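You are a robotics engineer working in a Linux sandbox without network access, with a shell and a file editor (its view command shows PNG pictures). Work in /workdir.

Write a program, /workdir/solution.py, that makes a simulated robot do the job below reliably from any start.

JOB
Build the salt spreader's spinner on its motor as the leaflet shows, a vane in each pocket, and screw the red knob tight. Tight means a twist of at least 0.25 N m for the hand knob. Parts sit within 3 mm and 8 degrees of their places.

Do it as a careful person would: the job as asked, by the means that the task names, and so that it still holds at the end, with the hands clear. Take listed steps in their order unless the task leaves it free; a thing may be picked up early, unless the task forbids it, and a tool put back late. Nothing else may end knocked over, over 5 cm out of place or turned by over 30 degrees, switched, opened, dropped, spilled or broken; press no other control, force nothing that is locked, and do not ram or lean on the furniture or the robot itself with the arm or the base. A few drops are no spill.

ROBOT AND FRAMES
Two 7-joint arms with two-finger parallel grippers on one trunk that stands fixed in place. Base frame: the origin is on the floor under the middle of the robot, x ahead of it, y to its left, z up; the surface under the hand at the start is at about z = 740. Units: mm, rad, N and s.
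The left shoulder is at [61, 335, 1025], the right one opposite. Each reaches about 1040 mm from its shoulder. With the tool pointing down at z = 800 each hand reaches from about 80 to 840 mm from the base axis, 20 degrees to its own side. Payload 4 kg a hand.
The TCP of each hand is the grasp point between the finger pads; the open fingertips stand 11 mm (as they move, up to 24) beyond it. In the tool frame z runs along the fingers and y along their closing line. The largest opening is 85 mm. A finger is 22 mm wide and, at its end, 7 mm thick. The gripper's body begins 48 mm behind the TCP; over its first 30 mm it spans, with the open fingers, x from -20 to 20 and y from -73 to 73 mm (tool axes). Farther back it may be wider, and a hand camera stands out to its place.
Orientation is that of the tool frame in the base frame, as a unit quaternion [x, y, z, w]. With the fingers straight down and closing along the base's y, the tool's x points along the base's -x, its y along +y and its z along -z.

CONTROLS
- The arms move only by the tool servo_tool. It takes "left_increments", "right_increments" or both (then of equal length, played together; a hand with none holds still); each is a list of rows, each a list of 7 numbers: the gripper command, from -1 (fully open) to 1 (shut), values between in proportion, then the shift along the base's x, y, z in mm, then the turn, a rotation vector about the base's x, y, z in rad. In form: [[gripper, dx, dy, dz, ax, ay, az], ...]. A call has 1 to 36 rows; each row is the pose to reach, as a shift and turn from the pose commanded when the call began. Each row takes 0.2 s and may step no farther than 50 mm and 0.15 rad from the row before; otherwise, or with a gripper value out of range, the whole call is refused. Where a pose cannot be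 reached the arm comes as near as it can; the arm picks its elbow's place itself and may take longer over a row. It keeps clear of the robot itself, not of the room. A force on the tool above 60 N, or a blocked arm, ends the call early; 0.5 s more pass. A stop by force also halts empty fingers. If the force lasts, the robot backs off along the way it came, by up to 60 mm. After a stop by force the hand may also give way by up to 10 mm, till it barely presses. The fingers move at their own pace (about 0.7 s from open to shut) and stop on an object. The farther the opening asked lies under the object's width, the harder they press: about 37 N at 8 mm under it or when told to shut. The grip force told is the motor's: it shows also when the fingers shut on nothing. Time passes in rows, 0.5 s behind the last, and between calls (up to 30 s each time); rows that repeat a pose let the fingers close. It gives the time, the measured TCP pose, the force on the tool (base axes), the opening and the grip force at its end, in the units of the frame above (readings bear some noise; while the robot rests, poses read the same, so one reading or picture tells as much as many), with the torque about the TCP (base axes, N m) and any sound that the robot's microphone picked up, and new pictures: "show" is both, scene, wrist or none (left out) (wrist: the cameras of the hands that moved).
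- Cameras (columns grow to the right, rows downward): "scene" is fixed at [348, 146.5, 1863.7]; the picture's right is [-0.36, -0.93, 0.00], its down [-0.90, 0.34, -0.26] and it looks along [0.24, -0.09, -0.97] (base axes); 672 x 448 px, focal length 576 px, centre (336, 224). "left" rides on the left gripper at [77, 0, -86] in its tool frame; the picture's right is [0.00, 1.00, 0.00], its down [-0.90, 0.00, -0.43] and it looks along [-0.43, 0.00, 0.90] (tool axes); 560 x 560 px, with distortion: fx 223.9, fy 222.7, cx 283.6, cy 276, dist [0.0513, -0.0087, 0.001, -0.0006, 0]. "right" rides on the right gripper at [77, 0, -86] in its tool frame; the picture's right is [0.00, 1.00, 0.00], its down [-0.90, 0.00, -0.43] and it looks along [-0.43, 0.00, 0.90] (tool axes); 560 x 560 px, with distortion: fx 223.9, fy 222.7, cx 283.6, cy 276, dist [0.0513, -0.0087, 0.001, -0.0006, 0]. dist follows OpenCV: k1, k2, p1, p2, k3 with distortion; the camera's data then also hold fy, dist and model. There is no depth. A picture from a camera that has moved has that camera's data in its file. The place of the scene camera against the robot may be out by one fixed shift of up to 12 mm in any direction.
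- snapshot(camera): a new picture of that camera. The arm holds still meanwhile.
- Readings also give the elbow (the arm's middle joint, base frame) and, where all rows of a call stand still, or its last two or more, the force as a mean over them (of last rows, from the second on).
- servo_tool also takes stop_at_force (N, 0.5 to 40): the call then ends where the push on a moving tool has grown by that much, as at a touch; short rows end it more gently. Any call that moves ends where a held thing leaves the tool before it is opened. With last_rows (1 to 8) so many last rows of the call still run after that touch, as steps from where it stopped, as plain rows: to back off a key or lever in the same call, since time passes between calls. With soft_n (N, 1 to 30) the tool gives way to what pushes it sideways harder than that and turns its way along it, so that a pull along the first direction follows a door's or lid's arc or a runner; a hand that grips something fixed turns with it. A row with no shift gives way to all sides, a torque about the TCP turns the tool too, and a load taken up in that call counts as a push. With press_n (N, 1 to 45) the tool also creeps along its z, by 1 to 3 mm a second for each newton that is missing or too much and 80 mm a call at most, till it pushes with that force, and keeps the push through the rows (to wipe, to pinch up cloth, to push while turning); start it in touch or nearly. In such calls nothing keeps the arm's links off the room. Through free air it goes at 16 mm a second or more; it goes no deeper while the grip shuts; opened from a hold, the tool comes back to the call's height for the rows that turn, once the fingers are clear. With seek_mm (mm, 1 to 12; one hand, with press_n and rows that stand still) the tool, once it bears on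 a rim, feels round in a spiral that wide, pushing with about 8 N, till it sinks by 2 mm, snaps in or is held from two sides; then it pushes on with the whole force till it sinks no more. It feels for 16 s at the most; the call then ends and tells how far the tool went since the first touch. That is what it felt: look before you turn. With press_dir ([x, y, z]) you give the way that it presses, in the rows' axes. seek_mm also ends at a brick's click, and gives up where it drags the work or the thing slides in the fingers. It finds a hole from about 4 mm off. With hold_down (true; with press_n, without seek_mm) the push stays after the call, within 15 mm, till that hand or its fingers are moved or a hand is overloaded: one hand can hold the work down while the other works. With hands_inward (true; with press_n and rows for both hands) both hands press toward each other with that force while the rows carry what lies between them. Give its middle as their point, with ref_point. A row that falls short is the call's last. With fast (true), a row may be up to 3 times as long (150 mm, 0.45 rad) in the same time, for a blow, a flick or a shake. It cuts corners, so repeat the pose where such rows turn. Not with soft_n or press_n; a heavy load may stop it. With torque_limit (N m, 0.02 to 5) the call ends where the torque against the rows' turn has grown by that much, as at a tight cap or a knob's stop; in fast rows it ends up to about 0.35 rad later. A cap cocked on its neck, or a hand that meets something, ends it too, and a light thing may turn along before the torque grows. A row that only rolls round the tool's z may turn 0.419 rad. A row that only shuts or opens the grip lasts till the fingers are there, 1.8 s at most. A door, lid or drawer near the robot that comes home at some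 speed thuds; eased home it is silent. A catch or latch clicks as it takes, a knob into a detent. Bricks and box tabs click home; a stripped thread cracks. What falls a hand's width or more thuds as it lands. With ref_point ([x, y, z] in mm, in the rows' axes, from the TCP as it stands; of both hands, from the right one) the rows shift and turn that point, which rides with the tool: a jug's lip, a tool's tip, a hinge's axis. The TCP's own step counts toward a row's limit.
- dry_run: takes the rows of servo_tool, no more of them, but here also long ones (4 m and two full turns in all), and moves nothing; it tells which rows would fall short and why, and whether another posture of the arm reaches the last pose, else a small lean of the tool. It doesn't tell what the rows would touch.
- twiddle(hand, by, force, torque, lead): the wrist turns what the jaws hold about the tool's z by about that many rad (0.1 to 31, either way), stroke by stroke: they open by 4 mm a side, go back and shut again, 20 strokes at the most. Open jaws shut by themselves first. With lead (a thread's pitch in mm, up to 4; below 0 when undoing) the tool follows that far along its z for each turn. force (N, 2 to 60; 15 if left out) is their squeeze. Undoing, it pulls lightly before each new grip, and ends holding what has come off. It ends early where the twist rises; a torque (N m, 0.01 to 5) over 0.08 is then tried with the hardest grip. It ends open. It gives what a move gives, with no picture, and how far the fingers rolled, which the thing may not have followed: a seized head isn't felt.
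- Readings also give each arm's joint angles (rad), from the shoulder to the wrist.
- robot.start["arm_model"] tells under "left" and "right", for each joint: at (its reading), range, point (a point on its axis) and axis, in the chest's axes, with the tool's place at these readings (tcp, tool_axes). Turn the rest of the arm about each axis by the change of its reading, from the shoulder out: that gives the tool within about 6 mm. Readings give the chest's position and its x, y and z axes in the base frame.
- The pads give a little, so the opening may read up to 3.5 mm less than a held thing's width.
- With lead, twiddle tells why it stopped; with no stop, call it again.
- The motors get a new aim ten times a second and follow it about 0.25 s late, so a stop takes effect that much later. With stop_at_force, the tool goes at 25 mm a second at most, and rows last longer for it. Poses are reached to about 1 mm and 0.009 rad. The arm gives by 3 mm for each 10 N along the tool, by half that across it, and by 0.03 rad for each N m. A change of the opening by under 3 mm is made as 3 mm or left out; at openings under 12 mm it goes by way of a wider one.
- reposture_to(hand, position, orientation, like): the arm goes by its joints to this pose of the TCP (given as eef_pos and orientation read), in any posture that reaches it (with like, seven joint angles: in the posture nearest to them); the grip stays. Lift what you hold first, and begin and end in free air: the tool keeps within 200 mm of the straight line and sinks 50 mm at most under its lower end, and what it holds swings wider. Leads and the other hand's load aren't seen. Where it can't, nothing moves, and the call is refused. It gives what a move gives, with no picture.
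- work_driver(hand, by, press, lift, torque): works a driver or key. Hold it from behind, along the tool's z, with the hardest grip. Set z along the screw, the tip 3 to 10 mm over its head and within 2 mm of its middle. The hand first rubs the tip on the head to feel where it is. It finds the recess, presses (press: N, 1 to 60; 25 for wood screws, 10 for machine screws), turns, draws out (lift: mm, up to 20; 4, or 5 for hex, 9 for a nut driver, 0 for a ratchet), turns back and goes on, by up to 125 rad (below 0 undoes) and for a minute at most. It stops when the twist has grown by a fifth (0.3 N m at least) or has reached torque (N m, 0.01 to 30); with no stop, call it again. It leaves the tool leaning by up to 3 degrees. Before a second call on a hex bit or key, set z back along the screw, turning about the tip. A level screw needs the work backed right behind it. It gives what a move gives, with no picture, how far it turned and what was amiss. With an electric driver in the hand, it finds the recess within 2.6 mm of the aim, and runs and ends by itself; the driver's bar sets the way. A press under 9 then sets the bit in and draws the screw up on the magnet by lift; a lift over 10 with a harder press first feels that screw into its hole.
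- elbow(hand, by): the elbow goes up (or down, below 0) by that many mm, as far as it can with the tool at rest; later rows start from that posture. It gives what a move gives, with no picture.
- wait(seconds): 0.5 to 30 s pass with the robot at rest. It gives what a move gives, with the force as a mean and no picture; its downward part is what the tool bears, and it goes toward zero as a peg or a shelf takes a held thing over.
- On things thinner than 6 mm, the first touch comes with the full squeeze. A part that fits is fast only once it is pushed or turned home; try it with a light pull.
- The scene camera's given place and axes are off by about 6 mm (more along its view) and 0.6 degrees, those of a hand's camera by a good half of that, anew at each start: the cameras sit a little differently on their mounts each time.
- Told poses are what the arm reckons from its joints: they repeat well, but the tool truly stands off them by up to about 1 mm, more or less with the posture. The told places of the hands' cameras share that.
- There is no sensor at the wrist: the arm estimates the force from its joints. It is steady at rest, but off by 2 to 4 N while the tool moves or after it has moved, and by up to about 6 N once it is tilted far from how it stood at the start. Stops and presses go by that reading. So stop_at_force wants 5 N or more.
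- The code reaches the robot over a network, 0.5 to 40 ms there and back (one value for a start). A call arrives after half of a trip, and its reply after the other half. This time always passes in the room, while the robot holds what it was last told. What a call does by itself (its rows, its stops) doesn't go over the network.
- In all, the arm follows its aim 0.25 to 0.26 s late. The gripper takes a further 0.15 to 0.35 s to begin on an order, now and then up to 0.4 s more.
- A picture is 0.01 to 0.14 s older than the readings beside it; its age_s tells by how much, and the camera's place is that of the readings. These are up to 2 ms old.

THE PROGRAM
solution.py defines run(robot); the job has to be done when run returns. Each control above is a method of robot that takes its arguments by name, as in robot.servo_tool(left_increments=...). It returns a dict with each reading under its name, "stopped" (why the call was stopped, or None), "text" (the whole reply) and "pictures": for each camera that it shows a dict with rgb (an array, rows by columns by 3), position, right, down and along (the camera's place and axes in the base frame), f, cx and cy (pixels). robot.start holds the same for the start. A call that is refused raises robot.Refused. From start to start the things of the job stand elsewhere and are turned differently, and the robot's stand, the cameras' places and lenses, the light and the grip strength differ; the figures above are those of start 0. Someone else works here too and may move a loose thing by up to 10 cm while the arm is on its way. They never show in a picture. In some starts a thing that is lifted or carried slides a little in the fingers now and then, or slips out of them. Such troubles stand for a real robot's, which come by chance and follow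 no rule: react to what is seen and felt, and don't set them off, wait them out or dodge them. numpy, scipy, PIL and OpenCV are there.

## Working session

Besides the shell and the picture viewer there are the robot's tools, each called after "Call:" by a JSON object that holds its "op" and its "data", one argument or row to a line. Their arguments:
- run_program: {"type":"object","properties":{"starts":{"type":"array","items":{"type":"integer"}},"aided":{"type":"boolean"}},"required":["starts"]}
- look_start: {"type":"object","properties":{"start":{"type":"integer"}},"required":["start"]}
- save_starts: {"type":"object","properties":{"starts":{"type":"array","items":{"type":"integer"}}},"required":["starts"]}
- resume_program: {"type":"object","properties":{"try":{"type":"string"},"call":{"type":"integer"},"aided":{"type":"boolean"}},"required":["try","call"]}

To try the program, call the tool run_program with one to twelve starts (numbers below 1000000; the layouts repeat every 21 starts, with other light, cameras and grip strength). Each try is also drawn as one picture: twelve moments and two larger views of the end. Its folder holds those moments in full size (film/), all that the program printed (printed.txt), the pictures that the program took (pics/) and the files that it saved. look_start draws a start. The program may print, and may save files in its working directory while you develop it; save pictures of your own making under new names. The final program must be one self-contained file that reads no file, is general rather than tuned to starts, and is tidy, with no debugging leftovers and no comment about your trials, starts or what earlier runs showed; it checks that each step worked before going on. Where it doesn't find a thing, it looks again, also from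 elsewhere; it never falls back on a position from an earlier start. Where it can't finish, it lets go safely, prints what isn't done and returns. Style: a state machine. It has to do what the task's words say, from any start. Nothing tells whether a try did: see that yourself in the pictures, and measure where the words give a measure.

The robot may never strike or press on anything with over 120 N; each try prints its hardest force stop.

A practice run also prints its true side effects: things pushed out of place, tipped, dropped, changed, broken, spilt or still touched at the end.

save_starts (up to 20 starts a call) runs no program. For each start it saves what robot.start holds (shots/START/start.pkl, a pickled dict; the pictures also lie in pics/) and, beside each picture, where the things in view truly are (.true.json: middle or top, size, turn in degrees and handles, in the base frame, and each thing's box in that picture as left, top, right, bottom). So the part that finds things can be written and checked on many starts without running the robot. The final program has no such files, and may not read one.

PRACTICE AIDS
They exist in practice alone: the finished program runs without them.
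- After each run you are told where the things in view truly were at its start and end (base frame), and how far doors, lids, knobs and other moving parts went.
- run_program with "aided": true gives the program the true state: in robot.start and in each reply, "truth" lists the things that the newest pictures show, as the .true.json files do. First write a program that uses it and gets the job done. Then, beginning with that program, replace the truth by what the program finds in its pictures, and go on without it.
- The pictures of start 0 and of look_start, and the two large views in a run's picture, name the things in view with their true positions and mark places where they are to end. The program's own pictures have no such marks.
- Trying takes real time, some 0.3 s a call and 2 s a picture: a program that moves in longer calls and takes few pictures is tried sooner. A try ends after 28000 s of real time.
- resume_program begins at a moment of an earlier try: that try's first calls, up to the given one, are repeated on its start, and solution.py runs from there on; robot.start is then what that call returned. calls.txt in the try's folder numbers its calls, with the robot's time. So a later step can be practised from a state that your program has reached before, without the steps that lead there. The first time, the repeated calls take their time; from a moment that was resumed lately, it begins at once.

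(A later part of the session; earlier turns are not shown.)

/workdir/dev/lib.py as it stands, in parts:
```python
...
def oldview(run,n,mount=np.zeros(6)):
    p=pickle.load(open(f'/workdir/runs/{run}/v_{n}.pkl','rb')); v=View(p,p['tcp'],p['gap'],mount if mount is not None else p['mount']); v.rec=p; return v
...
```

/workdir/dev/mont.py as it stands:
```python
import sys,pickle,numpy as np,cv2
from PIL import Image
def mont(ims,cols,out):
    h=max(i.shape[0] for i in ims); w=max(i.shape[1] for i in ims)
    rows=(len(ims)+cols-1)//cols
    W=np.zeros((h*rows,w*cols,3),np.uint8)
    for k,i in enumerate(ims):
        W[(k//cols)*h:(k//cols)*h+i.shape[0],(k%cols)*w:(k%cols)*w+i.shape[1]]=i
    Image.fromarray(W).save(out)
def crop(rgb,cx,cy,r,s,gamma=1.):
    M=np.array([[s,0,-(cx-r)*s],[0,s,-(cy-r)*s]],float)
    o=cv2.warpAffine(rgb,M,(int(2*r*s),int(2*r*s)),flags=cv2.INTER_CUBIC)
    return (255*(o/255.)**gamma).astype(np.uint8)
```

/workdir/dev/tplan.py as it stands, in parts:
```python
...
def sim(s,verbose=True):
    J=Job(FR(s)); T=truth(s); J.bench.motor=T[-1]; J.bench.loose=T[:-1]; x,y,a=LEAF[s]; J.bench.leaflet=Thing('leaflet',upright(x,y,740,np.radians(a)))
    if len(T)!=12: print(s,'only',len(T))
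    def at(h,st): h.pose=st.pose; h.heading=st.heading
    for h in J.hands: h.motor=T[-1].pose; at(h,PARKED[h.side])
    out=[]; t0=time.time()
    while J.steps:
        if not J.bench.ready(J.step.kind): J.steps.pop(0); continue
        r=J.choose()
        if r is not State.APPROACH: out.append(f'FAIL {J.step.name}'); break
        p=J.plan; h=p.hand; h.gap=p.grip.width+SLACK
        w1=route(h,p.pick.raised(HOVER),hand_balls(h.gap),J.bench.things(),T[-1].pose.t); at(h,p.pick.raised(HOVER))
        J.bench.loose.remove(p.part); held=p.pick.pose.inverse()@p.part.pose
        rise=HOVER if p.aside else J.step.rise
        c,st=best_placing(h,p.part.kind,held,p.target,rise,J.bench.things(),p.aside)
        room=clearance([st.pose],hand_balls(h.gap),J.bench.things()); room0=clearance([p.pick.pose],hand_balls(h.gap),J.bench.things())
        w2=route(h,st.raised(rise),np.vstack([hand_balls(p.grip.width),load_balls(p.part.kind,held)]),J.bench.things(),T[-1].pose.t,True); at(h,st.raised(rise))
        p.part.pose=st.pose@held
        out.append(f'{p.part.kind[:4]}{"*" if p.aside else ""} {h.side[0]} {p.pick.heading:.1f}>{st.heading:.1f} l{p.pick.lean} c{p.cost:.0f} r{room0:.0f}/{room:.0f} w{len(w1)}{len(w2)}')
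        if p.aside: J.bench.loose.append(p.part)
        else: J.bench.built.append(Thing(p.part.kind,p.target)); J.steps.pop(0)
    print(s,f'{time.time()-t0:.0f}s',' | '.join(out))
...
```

```bash
cd /workdir/dev; sed -i 's/J.bench.built.append(Thing(p.part.kind,p.target)); J.steps.pop(0)/J.bench.built[J.step.name]=p.part; J.steps.pop(0); sv=side_view(h,p.part,J.bench.things()); route(h,sv,hand_balls(h.gap),J.bench.things(),T[-1].pose.t); at(h,sv); out[-1]+=f" v{sv.heading:.1f}"/' tplan.py; python tplan.py 0 5 13; grep -n "look" ../runs/008_start13/printed.txt | sed -n 48,58p | cut -c1-120
cat > t15.py <<'E'
from lib import *
vs=[oldview('008_start13',n,None) for n in ('052','053','054','055')]
for v in vs: print(v.rec['state'],v.tool.t,[(x['name'][:12],x['centre'],x['tilt']) for x in v.rec['truth'] if 'vane' in x['name']])
E
python t15.py
```

```text
0 6s seal r 1.0>0.0 l0.58 c1 r41/9 w15 v-1.3 | hub r 1.8>0.6 l0.58 c0 r35/13 w55 v2.6 | vane* r 0.5>0.8 l0.3 c1 r8/45 w55 | agit* r 1.4>2.4 l0.3 c3 r6/60 w15 | disc l -1.0>-0.3 l0.47 c0 r60/13 w15 v1.3 | vane r 0.8>0.0 l0.2 c2 r45/5 w15 v-1.6 | vane r 0.3>1.6 l0.2 c2 r40/5 w15 v3.1 | vane r 0.0>0.0 l0.2 c2 r60/5 w45 v-1.6 | vane r -0.4>1.6 l0.2 c2 r34/5 w15 v3.1 | cone r 1.0>0.8 l0.4 c1 r49/7 w15 v2.6 | agit r 2.4>0.8 l0.5 c1 r60/12 w15 v2.9 | wash r 0.8>0.8 l0.5 c0 r46/8 w55 v2.6 | knob l -1.1>-0.8 l0.0 c4 r25/15 w55 v-2.6
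5 6s seal r 1.6>0.0 l0.58 c1 r24/9 w15 v-1.3 | hub r 1.6>1.0 l0.58 c0 r50/11 w55 v3.1 | vane* r 0.3>1.6 l0.3 c0 r12/60 w15 | disc l -0.8>-0.7 l0.47 c0 r53/13 w15 v1.6 | vane r 0.3>1.6 l0.2 c1 r45/5 w15 v3.1 | vane r 0.2>-0.0 l0.2 c2 r28/5 w15 v-1.6 | vane r 0.0>1.6 l0.2 c2 r52/5 w15 v3.1 | vane r 1.6>-0.0 l0.2 c2 r60/5 w11 v-1.6 | cone r 0.8>0.8 l0.4 c1 r60/7 w15 v2.4 | agit r 0.9>0.8 l0.5 c0 r13/12 w55 v2.9 | wash r 0.5>0.8 l0.5 c0 r60/8 w55 v2.6 | knob l 0.0>-0.8 l0.0 c3 r15/15 w55 v-2.6
13 6s seal r 0.8>0.0 l0.58 c0 r17/9 w15 v-1.3 | hub r 1.8>0.6 l0.58 c0 r40/13 w55 v2.6 | disc l -0.8>-0.8 l0.47 c0 r60/13 w15 v1.6 | vane r 0.3>1.6 l0.2 c2 r21/5 w55 v3.1 | vane r 0.2>-0.0 l0.2 c2 r12/5 w15 v-1.6 | vane r 0.1>1.6 l0.2 c2 r44/5 w15 v3.1 | vane r -0.1>0.0 l0.2 c2 r17/5 w45 v-1.6 | cone r 1.3>0.8 l0.4 c1 r60/7 w15 v-1.3 | agit r 0.9>0.8 l0.5 c0 r27/12 w15 v2.9 | wash r 0.8>0.8 l0.5 c0 r60/8 w55 v2.6 | knob l -0.5>-0.8 l0.0 c4 r8/15 w55 v-2.6
291:    look 48 true [614.0, -255.0, 754.0] yaw 6.0 tilt 0 | mine [ 614.63 -254.79  753.64] -174.0 tilt 0.0
295:    look 49 true [614.0, -255.0, 754.0] yaw 6.0 tilt 0 | mine [ 614.06 -255.41  753.64] -174.4 tilt 0.0
297:    look 50 true [614.0, -255.0, 754.0] yaw 6.0 tilt 0 | mine [ 614.38 -255.29  754.12] -174.6 tilt 0.0
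303:    look 51 true [659.0, -55.0, 853.0] yaw -90.0 tilt 0 | mine [659.82 -55.44 852.69] 90.1 tilt 0.2
310:    look 52 true [660.0, -56.0, 832.0] yaw -90.0 tilt 0 | mine [659.94 -56.27 833.72] 90.0 tilt 0.3
317:    look 53 true [467.0, -338.0, 757.0] yaw -114.0 tilt 0 | mine [ 467.51 -338.08  755.42] 0.1 tilt 0.0
321:    look 54 true [467.0, -338.0, 757.0] yaw -114.0 tilt 0 | mine [ 467.47 -338.21  755.42] 0.1 tilt 0.0
323:    look 55 true [467.0, -337.0, 757.0] yaw -114.0 tilt 0 | mine [ 467.46 -338.29  757.92] 0.1 tilt 0.0
328:    look 56 true [660.0, 1.0, 928.0] yaw -144.0 tilt 0 | mine [659.77   0.11 929.61] -29.8 tilt 0.1
336:    look 57 true [660.0, 1.0, 841.0] yaw -144.0 tilt 0 | mine [659.8    0.2  842.78] -29.7 tilt 0.1
343:    look 58 true [755.0, -185.0, 749.0] yaw -82.0 tilt 0 | mine [ 755.59 -184.01  747.8 ] 7.8 tilt 0.0
check [659.5 -59.4 899.9] [('spinner vane', [716.0, 0.0, 835.0], 5), ('spinner vane', [603.0, 0.0, 832.0], 0), ('spinner vane', [660.0, -56.0, 832.0], 0), ('spinner vane', [660.0, 55.0, 832.0], 0)]
approach [ 466.  -341.3  820.1] [('spinner vane', [716.0, 0.0, 835.0], 5), ('spinner vane', [603.0, 0.0, 832.0], 0), ('spinner vane', [660.0, -56.0, 832.0], 0), ('spinner vane', [660.0, 55.0, 832.0], 0)]
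grasp [ 466.8 -340.6  764.8] [('spinner vane', [716.0, 0.0, 835.0], 5), ('spinner vane', [603.0, 0.0, 832.0], 0), ('spinner vane', [660.0, -56.0, 832.0], 0), ('spinner vane', [660.0, 55.0, 832.0], 0)]
grasp [ 466.8 -340.7  765. ] [('spinner vane', [716.0, 0.0, 835.0], 5), ('spinner vane', [603.0, 0.0, 832.0], 0), ('spinner vane', [660.0, -56.0, 832.0], 0), ('spinner vane', [660.0, 55.0, 832.0], 0)]
```

Call:
{"op": "run_program", "data": {
  "starts": [21,22,23,24,25,26,27,28,29,30,31,32],
  "aided": true
}}

```text
start 21: the program ran to its end; ended at 294 s after 160 calls; force stops 0; side effects: none; picture: runs/010_start21/film.png
truly, at the start (base frame, mm): shaft seal middle [540.0, -212.0, 745.0], turned -90.0 degrees; drive hub middle [450.0, -138.0, 750.0], turned -112.0 degrees; spinner disc middle [619.0, 302.0, 752.0], turned -44.0 degrees; spinner vane middle [722.0, -110.0, 754.0], turned 28.0 degrees; spinner vane middle [769.0, -190.0, 754.0], turned -25.0 degrees; spinner vane middle [646.0, -241.0, 754.0], turned 20.0 degrees; spinner vane middle [716.0, -359.0, 754.0], turned 0.0 degrees; clamp cone middle [505.0, -331.0, 757.0], turned -76.0 degrees; salt agitator middle [629.0, -92.0, 749.0], turned -54.0 degrees; thrust washer middle [766.0, -266.0, 744.0], turned -81.0 degrees; hand knob middle [459.0, 15.0, 755.0], turned -121.0 degrees
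truly, at the end (base frame, mm): spinner disc middle [660.0, -1.0, 827.0], turned 0.0 degrees; spinner vane middle [717.0, -1.0, 832.0], turned -1.0 degrees; spinner vane middle [769.0, -190.0, 754.0], turned -25.0 degrees; spinner vane middle [661.0, 59.0, 835.0], turned 90.0 degrees; spinner vane middle [716.0, -359.0, 754.0], turned 0.0 degrees; clamp cone middle [505.0, -331.0, 757.0], turned -76.0 degrees; salt agitator middle [428.0, -241.0, 749.0], turned 1.0 degrees; thrust washer middle [766.0, -266.0, 744.0], turned -81.0 degrees; hand knob middle [459.0, 15.0, 755.0], turned -121.0 degrees
t 0 | mine [ 646.84 -239.47  754.  ] -159.4 tilt 0.0
    r t=257 n=2 [ 643.3 -240.2  777.1] h=0.36 l=0.20 err=[0.61 0.99 0.04] F=[-0.7  1.3  1.6] gap=24.9  
    r t=258 n=2 [ 643.3 -240.2  777.2] h=0.36 l=0.20 err=[0.61 0.99 0.14] F=[-0.6  1.5  1.5] gap=12.0  
    r t=260 n=6 [ 644.1 -239.6  832.1] h=0.36 l=0.20 err=[ 0.8  0.6 -0.1] F=[-1.8  1.7  1. ] gap=12.0  
CARRY [vane 2]
    r t=269 n=36 [660.   54.7 896.7] h=1.57 l=0.21 err=[0.55 0.36 0.37] F=[-2.6  0.6  1.8] gap=12.0  
SEAT_VANE [vane 2]
    r t=270 n=3 [660.7  55.1 878.5] h=1.57 l=0.21 err=[ 0.7  0.4 -0.2] F=[-3.   1.1  1.6] gap=12.0  
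    look 41 true [661.0, 57.0, 855.0] yaw 90.0 tilt 0 | mine [660.52  57.88 855.36] -90.1 tilt 0.4
    r t=271 n=2 [660.7  55.2 878.7] h=1.57 l=0.21 err=[0.92 0.32 0.2 ] F=[-3.   1.2  1.6] gap=12.0  
    r t=272 n=4 [659.9  55.5 867.6] h=1.57 l=0.21 err=[0.12 0.62 0.12] F=[-1.6 -0.1  0.2] gap=12.0 {'stop_at_force': 8} 
    r t=275 n=10 [660.6  56.1 860.4] h=1.57 l=0.21 err=[0.82 1.22 4.92] F=[-3.4  0.5  6.2] gap=12.0 {'stop_at_force': 8} 
    r t=276 n=3 [660.7  55.7 857.1] h=1.57 l=0.22 err=[0.92 0.82 2.62] F=[-2.1  0.1  5.4] gap=12.0 {'stop_at_force': 14} 
    r t=279 n=14 [660.9  57.5 856.8] h=1.57 l=0.23 err=[ 0.2  1.8 -0.3] F=[-2.7  0.4  6.2] gap=12.0 {'press_n': 7, 'press_dir': [0, 0, -1]} 
CHECK [vane 2]
    r t=281 n=2 [660.8  57.4 856.9] h=1.57 l=0.23 err=[-0.1 -0.1  0.1] F=[-1.8  0.7  0.8] gap=24.9  
    r t=283 n=5 [661.3  56.4 897.7] h=1.57 l=0.23 err=[ 0.5 -1.  -4.2] F=[-1.8  2.2 -0.1] gap=24.9  
    r t=284 n=2 [661.   57.2 902.2] h=1.57 l=0.23 err=[ 0.2 -0.2  0.3] F=[-2.7  1.9 -0.6] gap=24.9  
    look 42 true [661.0, 59.0, 835.0] yaw 90.0 tilt 5 | mine [660.88  60.57 833.81] -90.1 tilt 1.2
    r t=288 n=18 [630.3  60.9 913.6] h=3.14 l=-0.30 err=[-0.62  0.33 -0.33] F=[-1.3  1.7  1.5] gap=24.9  
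    look 43 true [661.0, 59.0, 835.0] yaw 90.0 tilt 5 | mine [660.88  60.57 833.81] -90.1 tilt 1.2
check vane 2 [-0.87  4.7  -0.31  0.11  4.43  5.6 ] 0.7859890791759743 [np.True_, np.False_]
CHECK: the vane does not sit
RECOVER [vane 2]
    r t=289 n=1 [630.3  60.8 913.5] h=3.14 l=-0.30 err=[ 0.  -0.1 -0.1] F=[-1.3  1.6  1.5] gap=24.9  
CHOOSE [vane 2]
No way to take the vane.
FINISH [vane 2]
    r t=293 n=15 [ 369.6 -400.2 1010.7] h=2.40 l=0.10 err=[-0.4 -0.2  0.7] F=[-1.3  1.3  1.5] gap=24.9  
    l t=294 n=2 [ 369.8  400.1 1010.1] h=-2.40 l=0.10 err=[-0.2  0.1  0.1] F=[ 0.5 -0.1  1.9] gap=49.3  
Not done: vane 2, vane 3, vane 4, cone, agitator, washer, knob

start 22: the program ran to its end; ended at 658 s after 245 calls; force stops 0; side effects: none; picture: runs/010_start22/film.png
truly, at the start (base frame, mm): shaft seal middle [587.0, -216.0, 745.0], turned -75.0 degrees; drive hub middle [464.0, -206.0, 750.0], turned -112.0 degrees; spinner disc middle [550.0, 256.0, 752.0], turned -90.0 degrees; spinner vane middle [553.0, -76.0, 754.0], turned -6.0 degrees; spinner vane middle [622.0, -163.0, 754.0], turned 1.0 degrees; spinner vane middle [700.0, -241.0, 754.0], turned 20.0 degrees; spinner vane middle [596.0, -327.0, 754.0], turned -8.0 degrees; clamp cone middle [440.0, -290.0, 757.0], turned -78.0 degrees; salt agitator middle [753.0, -153.0, 749.0], turned -66.0 degrees; thrust washer middle [825.0, -244.0, 744.0], turned -86.0 degrees; hand knob middle [473.0, 47.0, 755.0], turned -67.0 degrees
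truly, at the end (base frame, mm): spinner disc middle [660.0, 0.0, 827.0], turned -90.0 degrees; spinner vane middle [661.0, -55.0, 832.0], turned 90.0 degrees; spinner vane middle [661.0, 57.0, 832.0], turned 90.0 degrees; spinner vane middle [717.0, 0.0, 832.0], turned 0.0 degrees; spinner vane middle [605.0, 1.0, 832.0], turned 0.0 degrees; clamp cone middle [661.0, 0.0, 841.0], turned -138.0 degrees; salt agitator middle [660.0, 0.0, 867.0], turned -88.0 degrees; thrust washer middle [661.0, 0.0, 880.0], turned -87.0 degrees; hand knob middle [660.0, 0.0, 899.0], turned -169.0 degrees
torque: [0.14, 0.18, -0.12]
left_finger_gap: 61.2
left_grasp_force: 0.1
left_joint angles: [0.428, 1.087, -0.335, 0.483, 0.29, 1.583, 2.66]
left_elbow: [400.9, 180.9, 1222.0]
right_eef_pos: [370.2, -399.5, 1009.6]
right_orientation: [0.364, 0.93, 0.016, -0.047]
right_ft_force: [0.9, -0.4, -1.3]
right_mean force: [0.83, -0.45, -1.28]
right_wrist_torque: [0.24, -0.06, 0.16]
right_finger_gap: 46.8
right_grasp_force: 0.1
right_joint angles: [0.124, 0.134, 0.445, 1.854, -0.099, 1.26, 2.749]
right_elbow: [119.1, -329.1, 1441.0]
chest position: [0.0, 0.1, 1025.0]
chest axes: [[1.0, 0.0, 0.0], [0.0, 1.0, 0.0], [0.0, 0.0, 1.0]]
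fingers rolled: 12.566
strokes: 5
time: 647.6
left_eef_pos: [660.9, 0.4, 919.1]
left_orientation: [-0.577, 0.817, -0.005, -0.002]
left_ft_force: [1.1, -2.6, -2.3]
left_mean force: [1.23, -2.41, -2.09]
left_wrist_torque: [0.35, 0.29, -0.11]
left_finger_gap: 61.9
left_grasp_force: 0.0
left_joint angles: [0.456, 1.075, -0.185, 0.497, 0.155, 1.567, 1.367]
left_elbow: [393.9, 172.0, 1225.9]
right_eef_pos: [370.2, -399.5, 1009.6]
right_orientation: [0.364, 0.93, 0.016, -0.047]
right_ft_force: [0.9, 0.2, -0.9]
right_mean force: [0.8, 0.05, -0.93]
right_wrist_torque: [0.15, -0.05, 0.21]
right_finger_gap: 46.8
right_grasp_force: 0.0
right_joint angles: [0.122, 0.134, 0.443, 1.854, -0.099, 1.26, 2.749]
right_elbow: [119.1, -329.1, 1441.0]
chest position: [0.0, 0.1, 1025.0]
chest axes: [[1.0, 0.0, 0.0], [0.0, 1.0, 0.0], [0.0, 0.0, 1.0]]
fingers rolled: 11.886
strokes: 6
stopped: the twist at the wrist rose to the torque asked for
CHECK [knob]
    l t=649 n=2 [660.9   0.4 919. ] h=-1.91 l=0.01 err=[ 0.   0.  -0.1] F=[ 1.1 -2.6 -2.3] gap=50.8  
    l t=650 n=5 [660.3   0.5 963.3] h=-1.91 l=0.01 err=[-0.6  0.1 -0.7] F=[ 0.7  0.6 -0.6] gap=50.8  
    look 64 true [660.0, 0.0, 899.0] yaw -169.0 tilt 0 | mine [661.26   0.97 901.9 ] 10.1 tilt 0.9
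    l t=653 n=8 [635.3 -14.3 982. ] h=-2.62 l=-0.30 err=[-0.   -0.29 -0.02] F=[ 2.8  0.3 -2.3] gap=50.8  
    look 65 true [660.0, 0.0, 899.0] yaw -169.0 tilt 0 | mine [661.26   0.97 901.9 ] 10.1 tilt 0.9
check knob [-0.64 -0.89  0.8 ] 0.752551724137931 [np.True_, np.True_]
CHOOSE []
  plan left knob [660.46  -1.34 884.52] h=-1.17 l=0.0 cost=3.5 aside=False
FINISH []
    r t=655 n=2 [ 370.1 -399.5 1009.6] h=2.40 l=0.10 err=[ 0.1  0.5 -0.4] F=[ 1.3 -0.1 -1.1] gap=46.8  
    l t=658 n=14 [ 369.7  400.  1010.1] h=-2.40 l=0.10 err=[-0.3  0.   0.1] F=[ 0.7  0.1 -1.7] gap=50.8  
The spinner is built and its knob is tight.

start 23: the program ran to its end; ended at 748 s after 300 calls; force stops 0; side effects: none; picture: runs/010_start23/film.png
truly, at the start (base frame, mm): shaft seal middle [566.0, -213.0, 745.0], turned -76.0 degrees; drive hub middle [450.0, -115.0, 750.0], turned -51.0 degrees; spinner disc middle [624.0, 315.0, 752.0], turned -57.0 degrees; spinner vane middle [711.0, -89.0, 754.0], turned 30.0 degrees; spinner vane middle [648.0, -217.0, 754.0], turned -21.0 degrees; spinner vane middle [749.0, -137.0, 754.0], turned 4.0 degrees; spinner vane middle [601.0, -332.0, 754.0], turned 19.0 degrees; clamp cone middle [489.0, -300.0, 757.0], turned -67.0 degrees; salt agitator middle [764.0, -227.0, 749.0], turned -48.0 degrees; thrust washer middle [877.0, -272.0, 744.0], turned -94.0 degrees; hand knob middle [581.0, -1.0, 755.0], turned -91.0 degrees
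truly, at the end (base frame, mm): spinner disc middle [660.0, 0.0, 827.0], turned -88.0 degrees; spinner vane middle [604.0, -3.0, 832.0], turned 2.0 degrees; spinner vane middle [658.0, 56.0, 832.0], turned 92.0 degrees; spinner vane middle [663.0, -56.0, 832.0], turned 92.0 degrees; clamp cone middle [660.0, 0.0, 841.0], turned -97.0 degrees; salt agitator middle [660.0, 0.0, 867.0], turned -2.0 degrees; thrust washer middle [660.0, -1.0, 880.0], turned -108.0 degrees; hand knob middle [660.0, 0.0, 899.0], turned -168.0 degrees
que: [-0.22, 0.03, 0.09]
left_finger_gap: 61.6
left_grasp_force: 0.1
left_joint angles: [0.422, 1.073, -0.363, 0.52, 0.321, 1.564, 2.628]
left_elbow: [399.0, 184.0, 1228.0]
right_eef_pos: [370.3, -400.1, 1010.3]
right_orientation: [0.364, 0.93, 0.018, -0.044]
right_ft_force: [0.2, 0.0, -0.6]
right_mean force: [0.2, -0.01, -0.61]
right_wrist_torque: [0.05, 0.12, -0.06]
right_finger_gap: 46.8
right_grasp_force: 0.1
right_joint angles: [-0.091, 0.127, 0.204, 1.85, -0.073, 1.253, 2.716]
right_elbow: [114.0, -340.0, 1442.1]
chest position: [-0.2, -0.1, 1024.7]
chest axes: [[1.0, 0.0, 0.0], [0.0, 1.0, 0.0], [0.0, 0.0, 1.0]]
fingers rolled: 12.566
strokes: 5
time: 737.2
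left_eef_pos: [659.7, -0.2, 920.0]
left_orientation: [-0.563, 0.827, -0.008, -0.001]
left_ft_force: [-0.9, 1.6, 0.9]
left_mean force: [-0.83, 1.76, 0.83]
left_wrist_torque: [-0.33, -0.19, 0.17]
left_finger_gap: 62.0
left_grasp_force: 0.2
left_joint angles: [0.452, 1.066, -0.204, 0.517, 0.171, 1.555, 1.395]
left_elbow: [393.0, 174.2, 1228.9]
right_eef_pos: [370.3, -400.1, 1010.3]
right_orientation: [0.364, 0.93, 0.018, -0.044]
right_ft_force: [0.7, -0.9, -0.4]
right_mean force: [0.67, -0.94, -0.39]
right_wrist_torque: [0.14, 0.24, -0.16]
right_finger_gap: 46.8
right_grasp_force: 0.0
right_joint angles: [-0.093, 0.127, 0.202, 1.85, -0.073, 1.253, 2.716]
right_elbow: [113.9, -341.1, 1441.9]
chest position: [-0.2, -0.1, 1024.7]
chest axes: [[1.0, 0.0, 0.0], [0.0, 1.0, 0.0], [0.0, 0.0, 1.0]]
fingers rolled: 12.06
strokes: 6
stopped: the twist at the wrist rose to the torque asked for
CHECK [knob]
    l t=738 n=2 [659.7  -0.3 920.1] h=-1.95 l=0.01 err=[ 0.  -0.1  0.1] F=[-0.9  1.6  0.9] gap=50.8  
    l t=740 n=5 [660.1  -1.  965.6] h=-1.95 l=0.01 err=[ 0.4 -0.7  0.5] F=[-0.5  2.2 -0.3] gap=51.2  
    look 79 true [660.0, 0.0, 899.0] yaw -168.0 tilt 0 | mine [659.83  -0.44 903.68] 8.1 tilt 1.2
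    l t=742 n=9 [630.2  -8.2 984.1] h=-2.88 l=-0.30 err=[-0.69 -0.01  0.3 ] F=[-0.7  2.1  1.2] gap=51.2  
    look 80 true [660.0, 0.0, 899.0] yaw -168.0 tilt 0 | mine [659.83  -0.44 903.68] 8.1 tilt 1.2
check knob [-0.12 -0.41 -0.36] 0.7865684093437153 [np.True_, np.True_]
CHOOSE []
  plan left knob [659.14  -0.91 884.07] h=-1.32 l=0.0 cost=3.9 aside=False
FINISH []
    r t=745 n=2 [ 370.3 -400.  1010.3] h=2.40 l=0.10 err=[0.3 0.  0.3] F=[ 0.4 -0.8 -0.6] gap=46.8  
    l t=748 n=14 [ 369.7  399.9 1009.8] h=-2.40 l=0.10 err=[-0.3 -0.1 -0.2] F=[-0.8  0.   0.5] gap=51.2  
The spinner is built and its knob is tight.

start 24: the program ran to its end; ended at 673 s after 259 calls; force stops 0; side effects: none; picture: runs/010_start24/film.png
truly, at the start (base frame, mm): shaft seal middle [573.0, -167.0, 745.0], turned -98.0 degrees; drive hub middle [426.0, -163.0, 750.0], turned -50.0 degrees; spinner disc middle [596.0, 310.0, 752.0], turned -61.0 degrees; spinner vane middle [676.0, -139.0, 754.0], turned -15.0 degrees; spinner vane middle [666.0, -202.0, 754.0], turned -6.0 degrees; spinner vane middle [744.0, -244.0, 754.0], turned 1.0 degrees; spinner vane middle [646.0, -297.0, 754.0], turned -12.0 degrees; clamp cone middle [532.0, -246.0, 757.0], turned -116.0 degrees; salt agitator middle [761.0, -150.0, 749.0], turned -81.0 degrees; thrust washer middle [735.0, -349.0, 744.0], turned -115.0 degrees; hand knob middle [494.0, 71.0, 755.0], turned -100.0 degrees
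truly, at the end (base frame, mm): spinner disc middle [660.0, 0.0, 827.0], turned -90.0 degrees; spinner vane middle [717.0, 0.0, 832.0], turned 0.0 degrees; spinner vane middle [605.0, 0.0, 832.0], turned 0.0 degrees; spinner vane middle [660.0, 57.0, 832.0], turned 90.0 degrees; spinner vane middle [660.0, -56.0, 832.0], turned 90.0 degrees; clamp cone middle [661.0, 0.0, 841.0], turned -131.0 degrees; salt agitator middle [660.0, 0.0, 867.0], turned -94.0 degrees; thrust washer middle [661.0, 0.0, 880.0], turned -115.0 degrees; hand knob middle [660.0, 0.0, 899.0], turned -140.0 degrees
ft_wrist_torque: [0.0, -0.1, 0.13]
left_finger_gap: 60.8
left_grasp_force: 0.2
left_joint angles: [0.443, 1.105, -0.316, 0.443, 0.284, 1.625, 2.648]
left_elbow: [401.0, 174.1, 1215.9]
right_eef_pos: [369.9, -400.1, 1009.7]
right_orientation: [0.36, 0.932, 0.017, -0.045]
right_ft_force: [-0.2, -0.5, 0.6]
right_mean force: [-0.23, -0.41, 0.61]
right_wrist_torque: [-0.1, -0.16, 0.0]
right_finger_gap: 46.7
right_grasp_force: 0.0
right_joint angles: [-0.204, 0.131, 0.073, 1.847, -0.056, 1.251, 2.7]
right_elbow: [113.1, -346.0, 1442.1]
chest position: [0.1, -0.1, 1024.8]
chest axes: [[1.0, 0.0, 0.0], [0.0, 1.0, 0.0], [0.0, 0.0, 1.0]]
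fingers rolled: 12.566
strokes: 5
time: 658.6
left_eef_pos: [659.7, -0.8, 919.9]
left_orientation: [0.98, -0.198, -0.008, -0.008]
left_ft_force: [0.2, 0.0, 0.5]
left_mean force: [0.28, 0.13, 0.46]
left_wrist_torque: [0.05, 0.0, 0.06]
left_finger_gap: 61.3
left_grasp_force: 0.1
left_joint angles: [0.51, 1.114, 0.019, 0.4, -0.007, 1.649, -0.101]
left_elbow: [392.0, 150.1, 1211.2]
right_eef_pos: [369.9, -400.1, 1009.7]
right_orientation: [0.36, 0.932, 0.017, -0.045]
right_ft_force: [-1.1, 0.1, 0.9]
right_mean force: [-1.04, 0.15, 0.88]
right_wrist_torque: [-0.32, -0.25, -0.07]
right_finger_gap: 46.7
right_grasp_force: 0.0
right_joint angles: [-0.204, 0.131, 0.073, 1.847, -0.056, 1.251, 2.7]
right_elbow: [113.1, -346.0, 1442.1]
chest position: [0.1, -0.1, 1024.8]
chest axes: [[1.0, 0.0, 0.0], [0.0, 1.0, 0.0], [0.0, 0.0, 1.0]]
fingers rolled: 10.542
strokes: 6
stopped: the twist at the wrist rose to the torque asked for
CHECK [knob]
    l t=660 n=2 [659.7  -0.8 919.9] h=-0.40 l=-0.02 err=[0. 0. 0.] F=[0.1 0.1 0.5] gap=51.3  
    l t=661 n=5 [659.9  -0.1 964.8] h=-0.40 l=-0.02 err=[ 0.2  0.7 -0.1] F=[ 0.1 -1.8 -0.5] gap=51.3  
    look 68 true [660.0, 0.0, 899.0] yaw -140.0 tilt 0 | mine [659.32  -0.35 903.5 ] 36.9 tilt 1.4
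    l t=667 n=25 [634.  -14.8 983.4] h=-2.61 l=-0.30 err=[ 0.63  0.53 -0.22] F=[ 0.1  0.3 -0.1] gap=51.3  
    look 69 true [660.0, 0.0, 899.0] yaw -140.0 tilt 0 | mine [659.32  -0.35 903.5 ] 36.9 tilt 1.4
check knob [-0.12 -0.46  0.09] 0.7321438315054292 [np.True_, np.True_]
CHOOSE []
  plan left knob [659.5   -0.88 884.12] h=-0.70 l=0.0 cost=3.3 aside=False
FINISH []
    r t=669 n=2 [ 369.9 -400.  1009.7] h=2.40 l=0.10 err=[-0.1  0.  -0.3] F=[-2.1  0.3 -0.1] gap=46.7  
    l t=673 n=14 [ 369.7  400.7 1010.5] h=-2.40 l=0.10 err=[-0.3  0.7  0.5] F=[ 1.3 -1.3 -0.3] gap=51.3  
The spinner is built and its knob is tight.

start 25: the program ran to its end; ended at 301 s after 160 calls; force stops 0; side effects: none; picture: runs/010_start25/film.png
truly, at the start (base frame, mm): shaft seal middle [476.0, -28.0, 745.0], turned -119.0 degrees; drive hub middle [561.0, -227.0, 750.0], turned -65.0 degrees; spinner disc middle [579.0, 303.0, 752.0], turned -70.0 degrees; spinner vane middle [564.0, -38.0, 754.0], turned -1.0 degrees; spinner vane middle [772.0, -241.0, 754.0], turned -18.0 degrees; spinner vane middle [659.0, -184.0, 754.0], turned 28.0 degrees; spinner vane middle [593.0, -288.0, 754.0], turned -3.0 degrees; clamp cone middle [556.0, -370.0, 757.0], turned -59.0 degrees; salt agitator middle [652.0, -88.0, 749.0], turned -94.0 degrees; thrust washer middle [693.0, -273.0, 744.0], turned -85.0 degrees; hand knob middle [545.0, 97.0, 755.0], turned -54.0 degrees
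truly, at the end (base frame, mm): spinner disc middle [660.0, 0.0, 827.0], turned -90.0 degrees; spinner vane middle [427.0, -227.0, 754.0], turned 136.0 degrees; spinner vane middle [661.0, 59.0, 835.0], turned 90.0 degrees; spinner vane middle [675.0, -114.0, 754.0], turned 32.0 degrees; spinner vane middle [717.0, 0.0, 832.0], turned 0.0 degrees; clamp cone middle [556.0, -370.0, 757.0], turned -59.0 degrees; salt agitator middle [428.0, -315.0, 749.0], turned -45.0 degrees; thrust washer middle [693.0, -273.0, 744.0], turned -85.0 degrees; hand knob middle [545.0, 97.0, 755.0], turned -54.0 degrees
0.15  0.99 -0.52] F=[-0.1  0.5  1.7] gap=25.0 {'stop_at_force': 10} 
    look 41 true [772.0, -241.0, 754.0] yaw -18.0 tilt 0 | mine [ 773.34 -242.07  754.  ] 162.3 tilt 0.0
    r t=265 n=2 [ 770.1 -240.   776.4] h=-0.31 l=0.20 err=[ 0.15  0.99 -0.62] F=[-0.1  0.6  1.7] gap=12.1  
    r t=267 n=6 [ 770.1 -239.7  831.4] h=-0.31 l=0.20 err=[0.  0.3 0. ] F=[-0.9  0.2 -0.2] gap=12.1  
CARRY [vane 2]
    r t=276 n=36 [662.2  53.5 895.8] h=1.58 l=0.20 err=[ 0.02  0.55 -1.31] F=[0.4 0.2 0.2] gap=12.1  
    r t=278 n=1 [662.2  53.4 897. ] h=1.58 l=0.20 err=[ 0.02  0.45 -0.11] F=[0.6 0.3 0.3] gap=12.1  
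SEAT_VANE [vane 2]
    r t=279 n=3 [662.2  53.4 878.8] h=1.58 l=0.20 err=[ 0.   0.  -0.2] F=[0.  0.2 1.1] gap=12.1  
    look 42 true [660.0, 58.0, 857.0] yaw 91.0 tilt 0 | mine [662.27  56.12 856.47] -89.3 tilt 0.2
    r t=280 n=2 [662.   52.7 879.1] h=1.57 l=0.20 err=[-0.62  0.47  0.3 ] F=[ 0.9 -0.2  0.1] gap=12.1  
    r t=282 n=4 [662.   53.1 868.1] h=1.57 l=0.20 err=[-0.62  0.87 -0.37] F=[0.  1.1 0.9] gap=12.1 {'stop_at_force': 8} 
    r t=284 n=9 [662.6  52.9 857.2] h=1.57 l=0.20 err=[-0.02  0.67  0.73] F=[-0.1  0.1  3.5] gap=12.1 {'stop_at_force': 8} 
    r t=287 n=14 [663.1  54.9 856.2] h=1.57 l=0.21 err=[ 0.5  2.  -1. ] F=[-0.9  0.4  6.2] gap=12.1 {'press_n': 7, 'press_dir': [0, 0, -1]} 
CHECK [vane 2]
    r t=289 n=2 [663.   54.8 856.3] h=1.57 l=0.21 err=[-0.1 -0.1  0.1] F=[-0.3  0.6  1.5] gap=25.0  
    r t=290 n=5 [662.3  53.2 897.7] h=1.56 l=0.20 err=[-0.7 -1.6 -3.6] F=[-0.7  0.4 -0.7] gap=25.0  
    r t=291 n=2 [662.9  54.7 901.2] h=1.57 l=0.21 err=[-0.1 -0.1 -0.1] F=[-0.4  0.4  0.8] gap=25.0  
    look 43 true [661.0, 59.0, 835.0] yaw 90.0 tilt 5 | mine [662.99  58.28 833.98] -90.0 tilt 0.4
    r t=296 n=18 [632.8  58.6 914.6] h=3.15 l=-0.30 err=[-0.23  0.32  0.49] F=[ 0.5 -0.3 -0.6] gap=25.0  
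    look 44 true [661.0, 59.0, 835.0] yaw 90.0 tilt 5 | mine [662.99  58.28 833.98] -90.0 tilt 0.4
check vane 2 [-0.09  5.18 -0.58  0.61  4.84  6.09] 0.8778317152103561 [np.True_, np.False_]
CHECK: the vane does not sit
RECOVER [vane 2]
    r t=297 n=1 [632.8  58.7 914. ] h=3.15 l=-0.30 err=[ 0.   0.1 -0.6] F=[ 0.6 -0.3 -0.6] gap=25.0  
CHOOSE [vane 2]
No way to take the vane.
FINISH [vane 2]
    r t=300 n=15 [ 369.4 -400.2 1010. ] h=2.40 l=0.10 err=[-0.6 -0.2  0. ] F=[ 1.1 -0.3  0.8] gap=25.0  
    l t=301 n=2 [ 370.4  400.4 1009.9] h=-2.40 l=0.10 err=[ 0.4  0.4 -0.1] F=[-0.7  0.1  0.7] gap=48.8  
Not done: vane 2, vane 3, vane 4, cone, agitator, washer, knob

start 26: the program ran to its end; ended at 253 s after 130 calls; force stops 0; side effects: none; picture: runs/010_start26/film.png
truly, at the start (base frame, mm): shaft seal middle [477.0, -95.0, 745.0], turned -90.0 degrees; drive hub middle [462.0, -212.0, 750.0], turned -58.0 degrees; spinner disc middle [589.0, 273.0, 752.0], turned -95.0 degrees; spinner vane middle [548.0, -40.0, 754.0], turned 20.0 degrees; spinner vane middle [767.0, -242.0, 754.0], turned 20.0 degrees; spinner vane middle [617.0, -279.0, 754.0], turned 1.0 degrees; spinner vane middle [612.0, -219.0, 754.0], turned 13.0 degrees; clamp cone middle [607.0, -396.0, 757.0], turned -85.0 degrees; salt agitator middle [735.0, -137.0, 749.0], turned -82.0 degrees; thrust washer middle [849.0, -312.0, 744.0], turned -91.0 degrees; hand knob middle [509.0, 36.0, 755.0], turned -119.0 degrees
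truly, at the end (base frame, mm): spinner disc middle [660.0, -1.0, 827.0], turned -90.0 degrees; spinner vane middle [719.0, 0.0, 835.0], turned 0.0 degrees; spinner vane middle [767.0, -242.0, 754.0], turned 20.0 degrees; spinner vane middle [617.0, -279.0, 754.0], turned 1.0 degrees; spinner vane middle [612.0, -219.0, 754.0], turned 13.0 degrees; clamp cone middle [607.0, -396.0, 757.0], turned -85.0 degrees; salt agitator middle [735.0, -137.0, 749.0], turned -82.0 degrees; thrust washer middle [849.0, -312.0, 744.0], turned -91.0 degrees; hand knob middle [509.0, 36.0, 755.0], turned -119.0 degrees
.6  -172.03  754.  ] 50.7 tilt 0.0
    r t=217 n=2 [ 496.5 -174.4  777.2] h=0.88 l=0.20 err=[0.15 0.38 0.18] F=[ 1.1 -0.1  0.5] gap=12.2  
    r t=218 n=6 [ 496.2 -174.3  832.7] h=0.88 l=0.20 err=[-0.3  0.1  0.5] F=[ 2.3  2.  -0.9] gap=12.2  
CARRY [vane 1]
    r t=224 n=23 [712.8  -0.7 896.3] h=0.00 l=0.20 err=[-0.03  0.11  0.35] F=[ 0.6  1.2 -1.4] gap=12.2  
SEAT_VANE [vane 1]
    r t=225 n=3 [712.4  -0.1 877.7] h=0.00 l=0.19 err=[-0.4  0.6 -0.6] F=[ 1.   0.9 -1. ] gap=12.2  
    look 34 true [715.0, -1.0, 855.0] yaw 0.0 tilt 1 | mine [714.61  -0.04 854.57] 0.0 tilt 0.4
    r t=226 n=2 [714.1  -0.7 878. ] h=-0.01 l=0.20 err=[-0.14 -0.01  0.3 ] F=[ 0.7  1.2 -1.2] gap=12.2  
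    r t=227 n=4 [714.3  -0.6 867.9] h=-0.01 l=0.20 err=[ 0.06  0.09 -0.06] F=[-0.4  1.5 -2.2] gap=12.2 {'stop_at_force': 8} 
    r t=230 n=9 [714.8  -0.2 857.8] h=-0.01 l=0.20 err=[0.56 0.49 1.84] F=[-0.4  1.3  4.2] gap=12.2 {'stop_at_force': 8} 
    r t=231 n=2 [715.   -0.1 857.6] h=-0.01 l=0.20 err=[0.76 0.59 2.64] F=[-0.6  0.9  5.2] gap=12.2 {'stop_at_force': 14} 
    r t=234 n=14 [716.4  -0.1 856.7] h=-0.01 l=0.21 err=[ 1.4  0.  -0.9] F=[ 0.  -1.8  6.5] gap=12.2 {'press_n': 7, 'press_dir': [0, 0, -1]} 
CHECK [vane 1]
    r t=236 n=2 [716.1  -0.1 857. ] h=-0.01 l=0.22 err=[-0.3  0.   0.3] F=[-0.7  0.1 -0.5] gap=24.7  
    r t=238 n=5 [714.8  -0.4 895.9] h=-0.01 l=0.20 err=[-1.3 -0.3 -6.1] F=[ 0.5 -0.4 -1.1] gap=24.7  
    r t=239 n=2 [716.2   0.5 901.2] h=-0.01 l=0.21 err=[ 0.1  0.6 -0.8] F=[ 0.3  1.9 -1. ] gap=24.7  
    look 35 true [719.0, 0.0, 835.0] yaw 0.0 tilt 5 | mine [718.57   0.23 833.76] -0.3 tilt 1.1
    r t=243 n=18 [718.2 -29.2 914.2] h=-1.57 l=-0.30 err=[-0.37  0.54  0.31] F=[-0.4  1.2  0.1] gap=24.7  
    look 36 true [719.0, 0.0, 835.0] yaw 0.0 tilt 5 | mine [718.57   0.23 833.76] -0.3 tilt 1.1
check vane 1 [ 5.36  0.09 -0.67  5.03  0.54  6.06] 0.852092352092352 [np.True_, np.False_]
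CHECK: the vane does not sit
RECOVER [vane 1]
    r t=244 n=1 [718.3 -28.5 913.6] h=-1.57 l=-0.30 err=[ 0.1  0.7 -0.6] F=[1.5 1.3 0.4] gap=24.7  
CHOOSE [vane 1]
No way to take the vane.
FINISH [vane 1]
    r t=249 n=22 [ 479.  -283.3  979.4] h=1.16 l=-0.03 err=[ 0.16  0.61 -0.48] F=[ 2.4  0.9 -0.6] gap=24.7  
    r t=252 n=11 [ 369.4 -399.3 1009.3] h=2.40 l=0.10 err=[-0.6  0.7 -0.7] F=[ 0.4  1.  -0.4] gap=24.7  
    l t=253 n=2 [ 369.5  399.7 1009.6] h=-2.40 l=0.10 err=[-0.5 -0.3 -0.4] F=[ 0.8 -0.7 -0.6] gap=48.3  
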